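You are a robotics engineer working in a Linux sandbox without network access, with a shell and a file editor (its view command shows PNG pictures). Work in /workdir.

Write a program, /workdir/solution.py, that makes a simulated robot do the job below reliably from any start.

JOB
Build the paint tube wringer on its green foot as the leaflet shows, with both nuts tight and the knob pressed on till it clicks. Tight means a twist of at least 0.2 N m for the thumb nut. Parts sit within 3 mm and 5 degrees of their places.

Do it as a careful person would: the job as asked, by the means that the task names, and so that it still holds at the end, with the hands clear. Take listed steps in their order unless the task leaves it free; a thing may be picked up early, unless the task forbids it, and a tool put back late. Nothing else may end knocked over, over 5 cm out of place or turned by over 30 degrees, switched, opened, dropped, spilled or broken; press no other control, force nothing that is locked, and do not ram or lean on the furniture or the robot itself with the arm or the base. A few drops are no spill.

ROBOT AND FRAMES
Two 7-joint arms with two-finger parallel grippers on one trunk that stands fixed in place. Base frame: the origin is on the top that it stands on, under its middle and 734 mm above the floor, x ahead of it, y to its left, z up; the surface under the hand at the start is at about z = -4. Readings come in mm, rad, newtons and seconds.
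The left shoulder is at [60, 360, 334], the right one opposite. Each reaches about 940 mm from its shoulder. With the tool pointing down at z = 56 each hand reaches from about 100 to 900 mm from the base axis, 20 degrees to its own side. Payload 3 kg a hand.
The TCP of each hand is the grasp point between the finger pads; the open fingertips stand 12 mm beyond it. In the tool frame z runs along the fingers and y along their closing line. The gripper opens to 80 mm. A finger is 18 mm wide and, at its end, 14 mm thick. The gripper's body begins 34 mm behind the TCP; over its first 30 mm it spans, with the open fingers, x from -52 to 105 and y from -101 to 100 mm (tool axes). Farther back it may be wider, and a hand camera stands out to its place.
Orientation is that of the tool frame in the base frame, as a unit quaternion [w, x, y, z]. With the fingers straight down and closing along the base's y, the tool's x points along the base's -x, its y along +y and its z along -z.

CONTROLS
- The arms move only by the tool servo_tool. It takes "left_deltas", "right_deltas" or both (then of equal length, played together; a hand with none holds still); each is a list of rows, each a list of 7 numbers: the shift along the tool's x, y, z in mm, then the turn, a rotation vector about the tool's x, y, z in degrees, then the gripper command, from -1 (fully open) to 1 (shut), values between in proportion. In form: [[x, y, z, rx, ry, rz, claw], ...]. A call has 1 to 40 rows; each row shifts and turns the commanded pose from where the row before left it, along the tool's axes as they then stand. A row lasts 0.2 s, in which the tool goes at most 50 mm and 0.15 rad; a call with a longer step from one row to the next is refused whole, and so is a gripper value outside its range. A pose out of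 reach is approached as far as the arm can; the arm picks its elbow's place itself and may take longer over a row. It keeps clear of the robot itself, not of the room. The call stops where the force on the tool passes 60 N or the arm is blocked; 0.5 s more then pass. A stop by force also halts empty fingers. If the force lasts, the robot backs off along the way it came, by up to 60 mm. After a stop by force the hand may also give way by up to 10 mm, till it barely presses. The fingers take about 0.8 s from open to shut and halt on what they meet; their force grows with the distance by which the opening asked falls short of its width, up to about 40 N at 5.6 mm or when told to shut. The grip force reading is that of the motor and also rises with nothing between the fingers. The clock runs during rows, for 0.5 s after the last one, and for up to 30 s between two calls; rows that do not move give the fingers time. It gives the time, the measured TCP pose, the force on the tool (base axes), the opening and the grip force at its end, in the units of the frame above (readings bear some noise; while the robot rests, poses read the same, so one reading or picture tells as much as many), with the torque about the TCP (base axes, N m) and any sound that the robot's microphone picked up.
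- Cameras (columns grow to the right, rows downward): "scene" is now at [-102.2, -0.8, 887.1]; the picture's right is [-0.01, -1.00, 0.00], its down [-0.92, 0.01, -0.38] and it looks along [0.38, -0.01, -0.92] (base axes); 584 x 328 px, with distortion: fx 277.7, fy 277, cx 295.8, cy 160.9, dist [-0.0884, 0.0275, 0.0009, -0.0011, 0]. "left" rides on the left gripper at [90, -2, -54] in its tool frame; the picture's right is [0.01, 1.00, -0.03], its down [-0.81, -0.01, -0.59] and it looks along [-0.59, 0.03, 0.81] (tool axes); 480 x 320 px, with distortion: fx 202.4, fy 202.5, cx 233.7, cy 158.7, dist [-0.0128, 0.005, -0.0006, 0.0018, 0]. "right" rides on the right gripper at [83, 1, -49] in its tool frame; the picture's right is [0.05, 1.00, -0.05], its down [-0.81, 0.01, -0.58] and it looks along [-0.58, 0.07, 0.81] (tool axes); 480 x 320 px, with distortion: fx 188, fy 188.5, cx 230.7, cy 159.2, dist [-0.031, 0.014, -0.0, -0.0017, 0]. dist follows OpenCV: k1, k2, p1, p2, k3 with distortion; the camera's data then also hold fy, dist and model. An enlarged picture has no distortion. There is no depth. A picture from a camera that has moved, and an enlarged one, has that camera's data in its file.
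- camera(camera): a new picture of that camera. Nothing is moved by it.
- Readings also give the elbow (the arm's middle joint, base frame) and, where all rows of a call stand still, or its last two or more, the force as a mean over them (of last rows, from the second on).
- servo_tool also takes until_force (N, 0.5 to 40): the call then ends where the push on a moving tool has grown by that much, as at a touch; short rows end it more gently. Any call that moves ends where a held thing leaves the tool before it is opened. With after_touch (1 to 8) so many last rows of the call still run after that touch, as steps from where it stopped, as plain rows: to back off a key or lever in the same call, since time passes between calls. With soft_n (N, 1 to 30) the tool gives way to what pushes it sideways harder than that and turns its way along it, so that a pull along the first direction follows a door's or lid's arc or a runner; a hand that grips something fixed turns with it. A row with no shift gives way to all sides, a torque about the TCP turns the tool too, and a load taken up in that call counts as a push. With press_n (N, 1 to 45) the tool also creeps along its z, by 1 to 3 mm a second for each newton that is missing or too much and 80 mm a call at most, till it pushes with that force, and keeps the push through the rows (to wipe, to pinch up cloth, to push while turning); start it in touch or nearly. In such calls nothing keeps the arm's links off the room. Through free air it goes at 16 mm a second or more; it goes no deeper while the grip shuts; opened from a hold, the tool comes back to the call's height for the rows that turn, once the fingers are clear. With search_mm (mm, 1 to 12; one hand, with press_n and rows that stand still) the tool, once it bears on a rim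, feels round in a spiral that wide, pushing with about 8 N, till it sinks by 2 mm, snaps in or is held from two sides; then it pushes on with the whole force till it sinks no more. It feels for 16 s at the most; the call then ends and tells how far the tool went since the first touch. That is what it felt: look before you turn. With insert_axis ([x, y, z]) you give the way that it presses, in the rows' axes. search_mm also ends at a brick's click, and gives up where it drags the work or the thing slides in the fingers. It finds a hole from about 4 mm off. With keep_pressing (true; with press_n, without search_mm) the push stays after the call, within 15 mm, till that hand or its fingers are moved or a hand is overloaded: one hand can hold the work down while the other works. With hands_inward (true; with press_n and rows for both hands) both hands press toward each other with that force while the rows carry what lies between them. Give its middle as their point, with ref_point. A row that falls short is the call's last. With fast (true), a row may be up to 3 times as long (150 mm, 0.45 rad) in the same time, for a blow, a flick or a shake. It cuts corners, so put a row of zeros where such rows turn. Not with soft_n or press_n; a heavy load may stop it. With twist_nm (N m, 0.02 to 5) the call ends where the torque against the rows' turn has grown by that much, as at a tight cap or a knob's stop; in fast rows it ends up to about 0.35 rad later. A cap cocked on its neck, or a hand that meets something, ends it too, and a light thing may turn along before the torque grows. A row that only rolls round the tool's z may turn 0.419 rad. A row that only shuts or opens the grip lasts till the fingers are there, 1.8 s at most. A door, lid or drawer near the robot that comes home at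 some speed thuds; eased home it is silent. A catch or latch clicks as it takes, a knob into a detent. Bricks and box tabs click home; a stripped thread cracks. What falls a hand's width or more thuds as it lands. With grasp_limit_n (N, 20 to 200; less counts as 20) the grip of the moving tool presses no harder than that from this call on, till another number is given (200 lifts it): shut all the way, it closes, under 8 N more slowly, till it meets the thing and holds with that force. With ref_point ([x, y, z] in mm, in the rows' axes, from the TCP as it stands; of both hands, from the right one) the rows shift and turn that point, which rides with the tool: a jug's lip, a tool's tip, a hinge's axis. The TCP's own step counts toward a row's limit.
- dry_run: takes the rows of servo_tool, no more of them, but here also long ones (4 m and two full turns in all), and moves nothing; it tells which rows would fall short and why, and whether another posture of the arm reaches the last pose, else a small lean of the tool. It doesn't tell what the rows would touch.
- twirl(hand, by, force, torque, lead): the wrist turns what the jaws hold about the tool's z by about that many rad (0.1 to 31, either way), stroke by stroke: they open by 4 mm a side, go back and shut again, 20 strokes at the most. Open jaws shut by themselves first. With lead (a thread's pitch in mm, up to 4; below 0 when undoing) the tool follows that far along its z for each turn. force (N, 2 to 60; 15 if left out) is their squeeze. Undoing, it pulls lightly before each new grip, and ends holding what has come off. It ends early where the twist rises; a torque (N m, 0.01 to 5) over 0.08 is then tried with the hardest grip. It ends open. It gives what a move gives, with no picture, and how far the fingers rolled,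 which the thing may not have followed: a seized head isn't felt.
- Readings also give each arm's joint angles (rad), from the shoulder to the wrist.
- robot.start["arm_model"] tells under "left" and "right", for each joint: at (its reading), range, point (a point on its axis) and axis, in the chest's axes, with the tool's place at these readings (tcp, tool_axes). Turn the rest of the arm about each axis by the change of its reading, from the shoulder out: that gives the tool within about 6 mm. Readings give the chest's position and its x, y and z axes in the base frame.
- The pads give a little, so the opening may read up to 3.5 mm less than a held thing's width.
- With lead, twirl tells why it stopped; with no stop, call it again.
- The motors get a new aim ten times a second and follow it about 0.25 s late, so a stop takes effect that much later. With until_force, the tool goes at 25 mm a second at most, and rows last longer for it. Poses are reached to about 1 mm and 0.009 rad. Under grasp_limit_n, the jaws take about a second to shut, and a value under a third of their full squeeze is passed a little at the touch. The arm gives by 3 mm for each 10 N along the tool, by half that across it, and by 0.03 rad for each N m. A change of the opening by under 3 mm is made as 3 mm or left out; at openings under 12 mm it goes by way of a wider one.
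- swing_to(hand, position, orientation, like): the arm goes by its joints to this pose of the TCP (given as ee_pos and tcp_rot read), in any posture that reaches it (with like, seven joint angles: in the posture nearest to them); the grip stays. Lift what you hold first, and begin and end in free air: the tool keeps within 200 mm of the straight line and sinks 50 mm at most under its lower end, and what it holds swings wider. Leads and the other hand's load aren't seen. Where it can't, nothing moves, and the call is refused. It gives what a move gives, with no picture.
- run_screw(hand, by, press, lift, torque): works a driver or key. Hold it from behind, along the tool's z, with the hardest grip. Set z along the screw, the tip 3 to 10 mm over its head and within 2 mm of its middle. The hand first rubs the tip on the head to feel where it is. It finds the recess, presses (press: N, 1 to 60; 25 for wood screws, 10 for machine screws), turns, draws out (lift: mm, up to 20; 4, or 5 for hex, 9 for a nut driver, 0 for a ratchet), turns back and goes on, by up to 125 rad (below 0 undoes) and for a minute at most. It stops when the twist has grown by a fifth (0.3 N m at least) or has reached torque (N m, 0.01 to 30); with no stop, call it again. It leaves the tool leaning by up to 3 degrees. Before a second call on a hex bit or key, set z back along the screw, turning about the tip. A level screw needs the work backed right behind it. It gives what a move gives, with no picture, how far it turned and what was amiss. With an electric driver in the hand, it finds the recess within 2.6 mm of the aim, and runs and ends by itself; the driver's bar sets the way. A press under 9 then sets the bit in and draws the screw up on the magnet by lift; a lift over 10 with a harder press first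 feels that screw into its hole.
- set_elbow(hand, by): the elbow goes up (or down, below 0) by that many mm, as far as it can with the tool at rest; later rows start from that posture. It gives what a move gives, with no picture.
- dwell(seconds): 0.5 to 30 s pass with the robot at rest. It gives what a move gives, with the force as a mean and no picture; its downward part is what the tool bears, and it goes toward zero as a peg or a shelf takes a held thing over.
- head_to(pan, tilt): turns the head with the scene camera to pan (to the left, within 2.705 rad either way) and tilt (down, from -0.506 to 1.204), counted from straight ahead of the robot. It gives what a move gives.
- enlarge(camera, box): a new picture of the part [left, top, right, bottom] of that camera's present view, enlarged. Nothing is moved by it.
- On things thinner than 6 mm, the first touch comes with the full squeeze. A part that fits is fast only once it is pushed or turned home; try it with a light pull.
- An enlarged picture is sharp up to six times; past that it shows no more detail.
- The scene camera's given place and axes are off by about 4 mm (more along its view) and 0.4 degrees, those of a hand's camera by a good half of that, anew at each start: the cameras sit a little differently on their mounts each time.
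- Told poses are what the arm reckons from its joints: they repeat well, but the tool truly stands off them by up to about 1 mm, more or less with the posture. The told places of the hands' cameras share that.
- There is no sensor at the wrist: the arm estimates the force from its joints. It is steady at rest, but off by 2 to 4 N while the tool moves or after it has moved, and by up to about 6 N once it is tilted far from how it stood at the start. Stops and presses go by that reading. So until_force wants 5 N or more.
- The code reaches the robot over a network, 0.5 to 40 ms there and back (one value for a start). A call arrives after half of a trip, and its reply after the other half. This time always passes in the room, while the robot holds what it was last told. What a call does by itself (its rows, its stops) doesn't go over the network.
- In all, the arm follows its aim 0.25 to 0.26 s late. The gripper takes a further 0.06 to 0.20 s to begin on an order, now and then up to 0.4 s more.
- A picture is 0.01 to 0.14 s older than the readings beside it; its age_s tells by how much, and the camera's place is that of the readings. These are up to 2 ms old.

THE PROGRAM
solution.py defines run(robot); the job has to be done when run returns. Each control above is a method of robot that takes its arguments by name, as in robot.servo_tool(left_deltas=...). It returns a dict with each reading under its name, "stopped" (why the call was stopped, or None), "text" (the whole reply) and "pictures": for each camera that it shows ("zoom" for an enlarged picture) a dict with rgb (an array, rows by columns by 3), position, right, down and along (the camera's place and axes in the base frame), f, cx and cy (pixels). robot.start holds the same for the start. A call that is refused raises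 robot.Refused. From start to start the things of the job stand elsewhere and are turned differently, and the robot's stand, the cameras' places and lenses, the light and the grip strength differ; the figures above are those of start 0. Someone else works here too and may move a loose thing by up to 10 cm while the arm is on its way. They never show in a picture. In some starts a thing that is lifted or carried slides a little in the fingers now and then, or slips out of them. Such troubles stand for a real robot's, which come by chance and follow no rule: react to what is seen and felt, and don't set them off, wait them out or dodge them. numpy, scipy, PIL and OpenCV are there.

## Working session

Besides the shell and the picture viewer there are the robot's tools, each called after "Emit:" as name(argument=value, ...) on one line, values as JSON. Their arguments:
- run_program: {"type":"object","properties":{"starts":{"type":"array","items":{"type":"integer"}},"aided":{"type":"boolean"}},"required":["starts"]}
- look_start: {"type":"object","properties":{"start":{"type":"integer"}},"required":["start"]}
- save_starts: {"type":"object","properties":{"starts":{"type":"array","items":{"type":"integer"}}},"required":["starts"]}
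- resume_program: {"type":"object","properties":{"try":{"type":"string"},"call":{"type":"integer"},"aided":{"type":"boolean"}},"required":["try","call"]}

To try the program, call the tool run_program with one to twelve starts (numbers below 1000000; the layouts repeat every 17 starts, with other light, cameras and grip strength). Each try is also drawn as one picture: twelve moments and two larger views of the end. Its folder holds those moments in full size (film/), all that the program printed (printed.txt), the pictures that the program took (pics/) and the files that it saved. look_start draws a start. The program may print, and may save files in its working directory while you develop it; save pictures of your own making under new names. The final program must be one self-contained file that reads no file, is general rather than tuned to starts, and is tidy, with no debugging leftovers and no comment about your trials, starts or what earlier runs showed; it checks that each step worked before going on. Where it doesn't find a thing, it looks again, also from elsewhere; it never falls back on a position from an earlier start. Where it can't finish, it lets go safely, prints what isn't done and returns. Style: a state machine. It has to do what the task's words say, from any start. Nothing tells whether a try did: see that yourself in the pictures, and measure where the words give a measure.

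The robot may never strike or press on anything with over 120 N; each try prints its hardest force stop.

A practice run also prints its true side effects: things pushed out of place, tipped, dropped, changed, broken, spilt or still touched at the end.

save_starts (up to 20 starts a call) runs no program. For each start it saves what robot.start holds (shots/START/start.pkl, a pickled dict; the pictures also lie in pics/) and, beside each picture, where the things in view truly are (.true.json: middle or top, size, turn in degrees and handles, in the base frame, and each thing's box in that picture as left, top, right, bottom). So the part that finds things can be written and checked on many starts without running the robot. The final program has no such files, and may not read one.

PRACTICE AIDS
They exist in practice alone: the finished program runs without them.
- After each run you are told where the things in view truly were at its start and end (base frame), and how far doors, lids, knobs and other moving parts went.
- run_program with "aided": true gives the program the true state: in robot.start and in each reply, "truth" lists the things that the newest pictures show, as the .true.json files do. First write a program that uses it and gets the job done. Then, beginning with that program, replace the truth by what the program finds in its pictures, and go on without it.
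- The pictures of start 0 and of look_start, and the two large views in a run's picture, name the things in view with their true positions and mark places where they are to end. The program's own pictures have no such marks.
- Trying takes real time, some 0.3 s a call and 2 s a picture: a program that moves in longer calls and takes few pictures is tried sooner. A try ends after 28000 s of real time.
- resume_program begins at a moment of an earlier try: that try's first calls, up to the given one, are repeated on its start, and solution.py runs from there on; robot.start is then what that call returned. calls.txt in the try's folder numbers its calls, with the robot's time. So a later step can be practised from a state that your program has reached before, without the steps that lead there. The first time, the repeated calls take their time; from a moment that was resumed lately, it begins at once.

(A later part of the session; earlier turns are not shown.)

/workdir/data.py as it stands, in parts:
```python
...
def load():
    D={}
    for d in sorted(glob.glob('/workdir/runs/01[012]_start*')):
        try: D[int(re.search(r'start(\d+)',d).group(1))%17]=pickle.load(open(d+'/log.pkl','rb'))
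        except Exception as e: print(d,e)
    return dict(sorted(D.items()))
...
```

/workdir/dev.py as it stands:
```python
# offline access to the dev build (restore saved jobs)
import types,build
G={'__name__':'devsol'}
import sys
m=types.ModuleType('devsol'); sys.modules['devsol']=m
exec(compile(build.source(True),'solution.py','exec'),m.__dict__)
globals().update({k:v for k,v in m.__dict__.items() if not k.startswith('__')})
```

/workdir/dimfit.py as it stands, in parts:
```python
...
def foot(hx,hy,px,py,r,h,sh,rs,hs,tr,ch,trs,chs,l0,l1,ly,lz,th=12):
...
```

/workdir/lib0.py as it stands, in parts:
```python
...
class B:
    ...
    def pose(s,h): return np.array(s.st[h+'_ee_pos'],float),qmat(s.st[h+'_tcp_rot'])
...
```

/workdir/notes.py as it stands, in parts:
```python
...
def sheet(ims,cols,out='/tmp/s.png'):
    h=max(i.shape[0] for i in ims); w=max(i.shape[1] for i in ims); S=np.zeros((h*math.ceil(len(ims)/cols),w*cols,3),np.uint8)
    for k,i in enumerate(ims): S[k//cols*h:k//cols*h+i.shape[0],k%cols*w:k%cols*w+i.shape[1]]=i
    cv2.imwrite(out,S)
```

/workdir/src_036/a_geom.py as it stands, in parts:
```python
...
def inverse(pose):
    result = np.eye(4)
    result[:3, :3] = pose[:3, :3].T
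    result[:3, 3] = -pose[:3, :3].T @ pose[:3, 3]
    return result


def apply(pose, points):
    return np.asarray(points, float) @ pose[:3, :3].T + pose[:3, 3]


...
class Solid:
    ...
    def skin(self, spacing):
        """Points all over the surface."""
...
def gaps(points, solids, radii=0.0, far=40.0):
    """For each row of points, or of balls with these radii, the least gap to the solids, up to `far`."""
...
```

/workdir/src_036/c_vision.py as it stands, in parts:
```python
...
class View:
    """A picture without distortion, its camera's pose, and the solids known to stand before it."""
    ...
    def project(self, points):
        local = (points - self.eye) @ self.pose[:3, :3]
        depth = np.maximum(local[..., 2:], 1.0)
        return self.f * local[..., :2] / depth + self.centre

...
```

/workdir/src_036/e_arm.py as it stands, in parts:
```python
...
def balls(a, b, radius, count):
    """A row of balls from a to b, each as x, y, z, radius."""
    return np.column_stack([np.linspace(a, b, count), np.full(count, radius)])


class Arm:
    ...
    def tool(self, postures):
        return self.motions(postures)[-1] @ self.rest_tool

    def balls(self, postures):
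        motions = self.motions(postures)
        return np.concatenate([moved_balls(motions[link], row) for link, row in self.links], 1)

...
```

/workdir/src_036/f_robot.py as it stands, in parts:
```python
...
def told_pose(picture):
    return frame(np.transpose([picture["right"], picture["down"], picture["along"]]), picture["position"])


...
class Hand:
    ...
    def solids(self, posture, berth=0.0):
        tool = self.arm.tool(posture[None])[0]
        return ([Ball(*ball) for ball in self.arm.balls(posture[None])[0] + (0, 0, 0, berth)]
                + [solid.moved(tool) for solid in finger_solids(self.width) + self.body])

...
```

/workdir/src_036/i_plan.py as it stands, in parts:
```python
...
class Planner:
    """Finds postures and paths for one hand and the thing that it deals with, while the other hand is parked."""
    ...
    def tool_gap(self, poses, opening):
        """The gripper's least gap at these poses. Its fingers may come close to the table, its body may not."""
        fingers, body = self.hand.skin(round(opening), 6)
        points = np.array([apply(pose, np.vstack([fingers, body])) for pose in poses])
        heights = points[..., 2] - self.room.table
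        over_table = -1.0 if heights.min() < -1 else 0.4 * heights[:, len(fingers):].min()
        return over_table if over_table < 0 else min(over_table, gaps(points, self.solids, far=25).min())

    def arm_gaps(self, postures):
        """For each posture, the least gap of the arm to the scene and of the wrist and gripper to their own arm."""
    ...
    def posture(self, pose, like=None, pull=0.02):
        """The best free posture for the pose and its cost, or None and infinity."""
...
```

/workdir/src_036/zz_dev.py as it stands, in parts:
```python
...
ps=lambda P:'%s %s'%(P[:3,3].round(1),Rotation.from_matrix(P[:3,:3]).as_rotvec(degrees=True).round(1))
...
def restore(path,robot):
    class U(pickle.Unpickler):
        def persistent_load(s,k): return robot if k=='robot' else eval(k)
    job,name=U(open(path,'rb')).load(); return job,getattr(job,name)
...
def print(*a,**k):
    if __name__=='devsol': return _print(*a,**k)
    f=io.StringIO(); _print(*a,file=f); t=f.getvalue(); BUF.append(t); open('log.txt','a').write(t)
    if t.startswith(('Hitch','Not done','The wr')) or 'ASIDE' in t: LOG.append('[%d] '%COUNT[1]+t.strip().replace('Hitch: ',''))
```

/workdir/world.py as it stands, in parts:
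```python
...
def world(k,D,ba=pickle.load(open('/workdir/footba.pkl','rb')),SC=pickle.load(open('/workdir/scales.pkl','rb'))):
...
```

View /workdir/runs/036_start35/film.png

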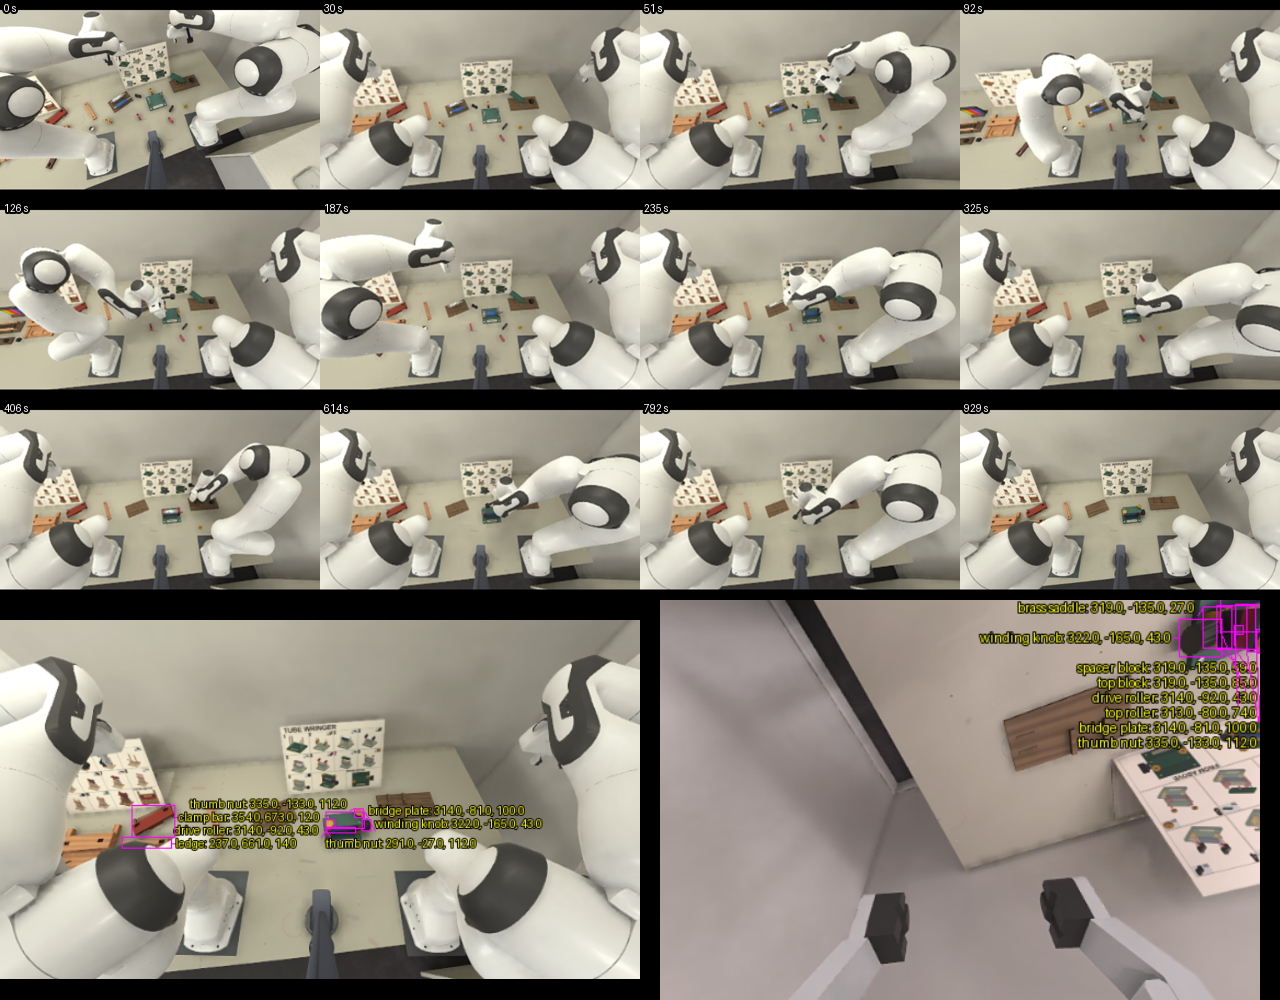

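```bash
cd /workdir; cat src/e_arm.py; cat > /tmp/a.py <<'E'
from dev import *
for n in (349,352,354):
    job,state=restore('runs/036_start35/job%04d.pkl'%n,None)
    room=job.room
    for h in room.hands: print(n,h.name,h.posture,ps(h.pose),h.force, h.barred)
    h=room.hands[0]
    p=Planner(room,h)
    print('arm gap',p.arm_gaps(h.posture[None]),'tool',p.tool_gap([h.pose],h.width))
    B=h.arm.balls(h.posture[None])[0]
    for name,sol in (('leaflet',room.leaflet),('stand',room.stand),('foot',room.foot.solids())):
        g=[gaps(b[None,:3],sol)-b[3] for b in B]; print(name,np.round(g))
    print('leaflet',[(ps(s.pose),s.half) for s in room.leaflet])
E
python3 - < /tmp/a.py; grep -n leaflet runs/036_start35/log.txt
```

```text
# ---------------------------------------------------------------------------------------- the arms

def spins(axis, angles):
    """Rotation matrices about one axis."""
    cross = np.cross(np.eye(3), axis)
    angles = np.asarray(angles)[..., None, None]
    return np.eye(3) + np.sin(angles) * cross + (1 - np.cos(angles)) * (cross @ cross)


def angle_about(axis, source, target):
    """The turn about the axis that brings source nearest to target."""
    return np.arctan2(np.cross(source, target) @ axis,
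                      (source * target).sum(-1) - (source @ axis) * (target @ axis))


def two_angles(outer, inner, source, target, branch):
    """The turns about two axes at right angles that bring source to target, or NaN."""
    a, b = target @ outer, source @ inner
    rest = (target * target).sum(-1) - a * a - b * b
    between = (a[..., None] * outer + b[..., None] * inner
               + (branch * np.sqrt(np.where(rest < 0, np.nan, rest)))[..., None] * np.cross(outer, inner))
    return angle_about(outer, between, target), angle_about(inner, source, between)


def balls(a, b, radius, count):
    """A row of balls from a to b, each as x, y, z, radius."""
    return np.column_stack([np.linspace(a, b, count), np.full(count, radius)])


class Arm:
    """One arm's kinematics. A posture is its seven joint angles; methods take arrays of postures."""

    def __init__(self, model, chest, side):
        self.rest, self.limits = np.array(model["at"]), np.array(model["range"])
        self.points = apply(chest, model["point"])
        self.axes = unit(np.array(model["axis"]) @ chest[:3, :3].T)
        self.rest_tool = chest @ frame(np.transpose(model["tool_axes"]), model["tcp"])
        shoulder, _, upper, elbow, wrist, _, flange = self.points
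        fore = self.axes[4] * np.sign((wrist - elbow) @ self.axes[4])
        hinge, down = -side * self.axes[5], self.rest_tool[:3, 2]
        self.shoulder = shoulder
        self.links = [
            (1, balls(shoulder - 65 * self.axes[1], shoulder + 65 * self.axes[1], 64, 3)),
            (2, balls(0.75 * shoulder + 0.25 * upper, 0.2 * shoulder + 0.8 * upper, 64, 4)),
            (3, balls(elbow - 55 * self.axes[3], elbow + 55 * self.axes[3], 60, 3)),
            (4, balls(wrist - 320 * fore, wrist - 200 * fore, 60, 3)),
            (4, balls(wrist - 160 * fore + 50 * hinge, wrist + 78 * hinge, 52, 4)),
            (5, balls(wrist + 5 * hinge, flange - 112 * down, 55, 3)),
            (6, balls(flange - 142 * down, flange - 37 * down, 47, 4))]

    def motions(self, postures):
        """How each link is moved from where it rests."""
        motion, result = np.eye(4), []
        for axis, point, angles in zip(self.axes, self.points, (postures - self.rest).T):
            step = np.tile(np.eye(4), (len(postures), 1, 1))
            step[:, :3, :3] = spins(axis, angles)
            step[:, :3, 3] = point - step[:, :3, :3] @ point
            motion = motion @ step
            result.append(motion)
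        return result

    def tool(self, postures):
        return self.motions(postures)[-1] @ self.rest_tool

    def balls(self, postures):
        motions = self.motions(postures)
        return np.concatenate([moved_balls(motions[link], row) for link, row in self.links], 1)

    def postures(self, pose, margin=0.05):
        """Postures that put the tool at the pose, the most comfortable first."""
        last, wrist_branch, shoulder_branch = (grid.ravel() for grid in np.meshgrid(
            np.linspace(*self.limits[6], 120) - self.rest[6], (-1, 1), (-1, 1)))
        axes, (shoulder, _, _, elbow, wrist, _, flange) = self.axes, self.points
        whole = pose @ inverse(self.rest_tool)
        six = whole[:3, :3] @ spins(axes[6], -last)
        span = apply(whole, flange) + six @ (wrist - flange) - shoulder
        upper, fore = np.linalg.norm(shoulder - elbow), np.linalg.norm(wrist - elbow)
        cosine = (upper ** 2 + fore ** 2 - (span ** 2).sum(1)) / (2 * upper * fore)
        fold = angle_about(axes[3], wrist - elbow, shoulder - elbow)
        fourth = fold - np.sign(fold) * np.arccos(np.where(np.abs(cosine) > 1, np.nan, cosine))
        fifth, sixth = two_angles(axes[4], axes[5], -np.einsum("nji,nj->ni", six, span),
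                                  spins(axes[3], -fourth) @ (shoulder - elbow) + elbow - wrist, wrist_branch)
        three = six @ spins(axes[5], -sixth) @ spins(axes[4], -fifth) @ spins(axes[3], -fourth)
        first, second = two_angles(axes[0], axes[1], axes[2], three @ axes[2], shoulder_branch)
        third = angle_about(axes[2], axes[1], spins(axes[1], -second) @ spins(axes[0], -first) @ three @ axes[1])
        low, high = self.limits.T
        found = np.column_stack([first, second, third, fourth, fifth, sixth, last]) + self.rest
        found = low + (found[np.isfinite(found).all(1)] - low) % (2 * math.pi)
        found = found[((found > low + margin) & (found < high - margin)).all(1)]
        return found[np.argsort(self.strain(found))]

    def strain(self, postures):
        """Grows with a twisted arm, a wrist that is turned over, and joints near their stops."""
        room = np.minimum(postures - self.limits[:, 0], self.limits[:, 1] - postures)
        turned_over = np.maximum(np.abs(postures[:, 4]) - 1.2, 0) * (postures[:, 5] < 0.6)
        return (postures ** 2 @ (0.15, 0, 0.4, 0, 0.25, 0, 0) + 7 * turned_over
                + 12 * (np.maximum(0.35 - room, 0) ** 2).sum(1))


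def moved_balls(poses, row):
    """The balls at each of the poses."""
    middles = np.einsum("nij,kj->nki", poses[:, :3, :3], row[:, :3]) + poses[:, None, :3, 3]
    return np.concatenate([middles, np.broadcast_to(row[:, 3:], (len(poses), len(row), 1))], 2)

349 left [-0.67 -0.8  -0.02  2.5  -0.01  1.44 -0.48] [297.3 560.4 438.4] [-18.3 178.7  -0. ] [ 1.6  1.3 -1.2] []
349 right [-0.55  0.18  0.62  2.66 -0.3   0.35 -3.54] [ 472.5 -305.7   92.4] [-167.5  -65.5    0. ] [-0.4 -0.4 -0.9] []
arm gap [40.] tool 25.0
leaflet [-24. -24. -24. -24. -24. -24. -24. -20. -20. -20. -20. -20. -20. -12. -12. -12. -12. -15. -15. -15.  -7.  -7.  -7.  -7.]
stand [-87. -91. -87. -36. -24. -24. -24. -20. -20. -20. -20. -20. -20. -12. -12. -12. -12. -15. -15. -15.  -7.  -7.  -7.  -7.]
foot [-24. -24. -24. -24. -24. -24. -24. -20. -20. -20. -20. -20. -20. -12. -12. -12. -12. -15. -15. -15.  -7.  -7.  -7.  -7.]
leaflet [('[601.9 -57.6 107. ] [  4.1 -59.9   6.3]', array([144.41, 203.53,  29.08]))]
352 left [0.08 0.02 0.01 1.71 0.03 1.42 0.58] [624.8 303.2 464.1] [  43.7 -173.9    2.2] [1.7 2.3 0.4] [array([ 0.2 ,  0.07, -0.06,  1.66,  0.03,  1.41,  0.63])]
352 right [-0.68 -0.8  -0.02  2.5  -0.01  1.44 -0.49] [ 297.6 -560.5  439.2] [ 18.  178.8  -0. ] [ 0.4  0.1 -0.2] []
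arm gap [-17.7] tool 25.0
leaflet [-24. -24. -24. -24. -24. -24. -24. -20. -20. -20. -20. -20. -20. -12. -12. -12. -12. -15. -15. -15.  -7.  -7.  -7.  -7.]
stand [-87. -91. -87. -24. -24. -24. -24. -20. -20. -20. -20. -20. -20. -12. -12. -12. -12. -15. -15. -15.  -7.  -7.  -7.  -7.]
foot [-24. -24. -24. -24. -24. -24. -24. -20. -20. -20. -20. -20. -20. -12. -12. -12. -12. -15. -15. -15.  -7.  -7.  -7.  -7.]
leaflet [('[601.9 -57.6 107. ] [  4.1 -59.9   6.3]', array([144.41, 203.53,  29.08]))]
354 left [0.1  0.   0.03 1.74 0.03 1.35 0.49] [629.  283.7 462.8] [-33.3 174.8  -4.1] [-1.4  1.7 -1.4] [array([ 0.2 ,  0.07, -0.06,  1.66,  0.03,  1.41,  0.63]), array([ 0.53,  0.49,  0.05,  1.25, -0.03,  1.41, -0.38])]
354 right [-0.68 -0.8  -0.02  2.5  -0.01  1.44 -0.49] [ 297.6 -560.5  439.2] [ 18.  178.8  -0. ] [ 0.4  0.1 -0.2] []
arm gap [-13.08] tool 25.0
leaflet [-24. -24. -24. -24. -24. -24. -24. -20. -20. -20. -20. -20. -20. -12. -12. -12. -12. -15. -15. -15.  -7.  -7.  -7.  -7.]
stand [-87. -91. -87. -24. -24. -24. -24. -20. -20. -20. -20. -20. -20. -12. -12. -12. -12. -15. -15. -15.  -7.  -7.  -7.  -7.]
foot [-24. -24. -24. -24. -24. -24. -24. -20. -20. -20. -20. -20. -20. -12. -12. -12. -12. -15. -15. -15.  -7.  -7.  -7.  -7.]
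leaflet [('[601.9 -57.6 107. ] [  4.1 -59.9   6.3]', array([144.41, 203.53,  29.08]))]
8:   leaflet 0.9 [505.2 -69.   -3.6] [  4.1 -59.9   6.3] [144.41 203.53  29.08]
```

```bash
cd /workdir; cat > /tmp/a.py <<'E'
from dev import *
for n in (352,354):
    job,state=restore('runs/036_start35/job%04d.pkl'%n,None)
    room=job.room; h=room.hands[0]; ax=room.foot.pose[:3,0]; L=np.array([595,-51,125.])
    print(ax)
    for t in (0,.25,.5,1):
        q=h.posture+t*(h.barred[-1]-h.posture)
        T=h.arm.tool(q[None])[0]
        pts=apply(T,np.vstack(h.skin(80,6))); B=h.arm.balls(q[None])[0]
        print(n,t,T[:3,3].round(),((pts-L)@ax).max().round(),((B[:,:3]-L)@ax+B[:,3]).max().round())
E
python3 - < /tmp/a.py; cat data.py; ls shots | head -30; ls shots/1 shots/1/pics
```

```text
[0.99 0.1  0.  ]
352 0 [625. 304. 465.] 130.0 123.0
352 0.25 [628. 296. 463.] 132.0 125.0
352 0.5 [631. 289. 462.] 135.0 128.0
352 1 [638. 274. 458.] 140.0 132.0
[0.99 0.1  0.  ]
354 0 [629. 283. 464.] 121.0 115.0
354 0.25 [651. 213. 451.] 134.0 132.0
354 0.5 [662. 138. 433.] 149.0 138.0
354 1 [649. -18. 387.] 159.0 113.0
import pickle,glob,re
def load():
    D={}
    for d in sorted(glob.glob('/workdir/runs/01[012]_start*')):
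        try: D[int(re.search(r'start(\d+)',d).group(1))%17]=pickle.load(open(d+'/log.pkl','rb'))
        except Exception as e: print(d,e)
    return dict(sorted(D.items()))
import numpy as np
from scipy.spatial.transform import Rotation
def toolpose(st,h):
    q=st[h+'_tcp_rot']; T=np.eye(4); T[:3,:3]=Rotation.from_quat([*q[1:],q[0]]).as_matrix(); T[:3,3]=st[h+'_ee_pos']; return T
import json,cv2
def pic(path):
    j=json.load(open(path+'.json')); j['rgb']=cv2.imread(path+'.png')[...,::-1].copy(); return j
0
1
10
1002
11
12
13
14
15
16
17
18
19
2
20
29
3
31
34
36
4
5
50000
53
6
7
8
9
999999
shots/1:
pics
start.pkl

shots/1/pics:
000_left.json
000_left.png
000_left.true.json
000_right.json
000_right.png
000_right.true.json
000_scene.json
000_scene.png
000_scene.true.json
```

```bash
cd /workdir; cat > /tmp/a.py <<'E'
from notes import *
from data import *
D=load(); ims=[]
for L,d in D.items():
    lf=[t for t in d['truth'] if t['name']=='leaflet'] if isinstance(d['truth'],list) else None
    if L==0: print(d.keys(), type(d['truth']), [ (str(e[0])[:20]) for e in d['log']][:20], d['log'][0].__class__, len(d['log'][0]), d['F'])
    break
print(d['truth'])
E
python3 - < /tmp/a.py | cut -c1-1500
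```

```text
Traceback (most recent call last):
  File "<stdin>", line 6, in <module>
KeyError: 0
```

```bash
cd /workdir; cat > /tmp/a.py <<'E'
from notes import *
from data import *
D=load(); d=D[0]
print(d.keys(), d['F']); print(d['truth'][:2]); print([ (str(e['tag'])[:20]) for e in d['log']]); print(d['log'][0].keys())
E
python3 - < /tmp/a.py | cut -c1-1500; cat world.py | head -50
```

```text
dict_keys(['log', 'truth', 'start', 'F']) [348.42   6.92  45.  ]
[{'name': 'brass saddle', 'centre': [399.0, -136.0, 11.0], 'size': [13.0, 44.0, 28.0], 'yaw': -42.0, 'tilt': 0, 'foot_top_z': [-4.0, 25.0]}, {'name': 'brass saddle', 'centre': [80.0, 152.0, 11.0], 'size': [13.0, 44.0, 28.0], 'yaw': 47.0, 'tilt': 0, 'foot_top_z': [-4.0, 25.0]}]
['finger', 'finger', 'finger', 'finger', 'tile', 'tile', 'tile', 'leaflet', 'high', 'high', 'foot', 'foot', 'foot', 'foot', 'foot', "{'name': 'brass sadd", "{'name': 'brass sadd", "{'name': 'spacer blo", "{'name': 'spacer blo", "{'name': 'top block'", "{'name': 'top block'", "{'name': 'drive roll", "{'name': 'top roller", "{'name': 'bridge pla", "{'name': 'thumb nut'", "{'name': 'thumb nut'", "{'name': 'winding kn", "{'name': 'steel cup'", "{'name': 'steel cup'"]
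dict_keys(['cam', 'tag', 'box', 'pic', 'st'])
# offline worlds from the dataset's truth
import pickle,json,glob,types
from dev import *
from data import load
KN={'brass saddle':SADDLE,'spacer block':SPACER,'top block':TOP_BLOCK,'drive roller':DRIVE_ROLLER,'top roller':TOP_ROLLER,'bridge plate':PLATE,'thumb nut':NUT,'winding knob':KNOB}
def truepose(t):
    k=KN[t['name']]; P=shift(*t['centre'])@turn((t['yaw']+90)*DEG*Z)
    if k in (DRIVE_ROLLER,TOP_ROLLER,KNOB): P=P@turn(90*DEG*Y)@turn(math.pi*Z)
    if k is DRIVE_ROLLER: P=P@turn(math.pi*X)@shift(z=-12)
    return P
def leaflet(t):
    k=max(t['size'])/420; P=shift(*t['centre'][:2],t['foot_top_z'][0])@turn((t['yaw']+90)*DEG*Z)@shift(x=-92*k)@turn(-60*DEG*Y)
    return [Solid(x.pose,x.half,berth=5) for x in LEAFLET.scaled(k).at(P)]
def world(k,D,ba=pickle.load(open('/workdir/footba.pkl','rb')),SC=pickle.load(open('/workdir/scales.pkl','rb'))):
    d=D[k]; rb=types.SimpleNamespace(start=d['start']); H=[Hand(rb,h) for h in HANDS]
    for h in H: h.posture=PARKED; h.pose=h.arm.tool(PARKED[None])[0]
    R=Room(H); R.scale=SC[k]; R.table=min(t['foot_top_z'][0] for t in d['truth'] if t['name'] in KN)
    F=ba[k]['pose'] if k in ba else shift(305,-456,0); F[2,3]=R.table+12*R.scale
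    R.foot=Thing(FOOT,F,R.scale)
    R.things=[Thing(KN[t['name']],truepose(t),R.scale) for t in d['truth'] if t['name'] in KN]
    R.leaflet=leaflet([t for t in d['truth'] if t['name']=='leaflet'][0])
    return R
```

```bash
cd /workdir; cat > /tmp/a.py <<'E'
from notes import *
from world import *
D=load(); ims=[]
for k,d in D.items():
    R=world(k,D); lf=[t for t in d['truth'] if t['name']=='leaflet'][0]
    e=[e for e in d['log'] if e['tag']=='tile'][1]
    es=[e for e in d['log'] if e['tag']=='tile']
    # rectified top view in foot frame
    xs=np.arange(520,100,-2.); ys=np.arange(700,-700,-2.)
    G=np.stack(np.meshgrid(xs,ys,indexing='ij'),-1).reshape(-1,2)
    W=apply(R.foot.pose,np.c_[G,np.full(len(G),-12*R.scale)])
    out=np.zeros((len(xs),len(ys),3),np.uint8)
    for e in es:
        v=View(e['pic'],told_pose(e['pic'])); u=v.project(W).reshape(len(xs),len(ys),2).astype(np.float32)
        im=cv2.remap(np.uint8(np.clip(v.rgb[...,::-1]*(150/v.rgb.mean()),0,255)),u[...,0],u[...,1],cv2.INTER_LINEAR); m=(im.sum(2)>0); out[m]=im[m]
    lx=apply(inverse(R.foot.pose),lf['centre'])
    far=max(apply(inverse(R.foot.pose),t.place)[0] for t in R.things)
    print(k,lx.round(),lf['size'],'far part',round(far),'robot',apply(inverse(R.foot.pose),(0,0,0))[:2].round())
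    for x,c in ((lx[0]+100,(0,0,255)),(lx[0]+135,(0,255,0))):
        r=int((520-x)/2); out[r,::6]=c
    cv2.putText(out,str(k),(5,20),0,.7,(0,0,255),2); ims.append(out)
sheet(ims,2)
E
python3 - < /tmp/a.py | cut -c1-1500
```

```text
0 [270.  43. 122.] [421.0, 193.0, 266.0] far part 112 robot [-341.  -42.]
1 [284.  -0. 114.] [402.0, 184.0, 254.0] far part 137 robot [-303.  112.]
2 [287. -13. 117.] [406.0, 186.0, 256.0] far part 143 robot [-305.  456.]
3 [286.  42. 111.] [394.0, 181.0, 249.0] far part 163 robot [-324.  342.]
4 [290.  14. 115.] [405.0, 186.0, 256.0] far part 148 robot [-334. -134.]
5 [249.  32. 125.] [431.0, 198.0, 272.0] far part 174 robot [-325.  -51.]
6 [284.  -0. 125.] [430.0, 197.0, 272.0] far part 132 robot [-324.   91.]
7 [280.  15. 112.] [398.0, 182.0, 251.0] far part 166 robot [-314.  234.]
8 [284.   1. 120.] [416.0, 191.0, 263.0] far part 213 robot [-328.  -23.]
9 [282.  -5. 118.] [410.0, 188.0, 259.0] far part 111 robot [-346. -112.]
10 [287.  16. 113.] [393.0, 180.0, 249.0] far part 126 robot [-321.   54.]
11 [274.  15. 129.] [450.0, 207.0, 285.0] far part 109 robot [-347.   49.]
12 [269.  27. 115.] [400.0, 183.0, 253.0] far part 124 robot [-340.   78.]
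13 [284.   1. 124.] [437.0, 200.0, 276.0] far part 215 robot [-322. -116.]
14 [257.  37. 120.] [421.0, 193.0, 266.0] far part 115 robot [-271. -163.]
15 [270.  15. 117.] [407.0, 187.0, 257.0] far part 123 robot [-345.  -53.]
16 [286.   1. 113.] [397.0, 182.0, 251.0] far part 131 robot [-334.  -45.]
```

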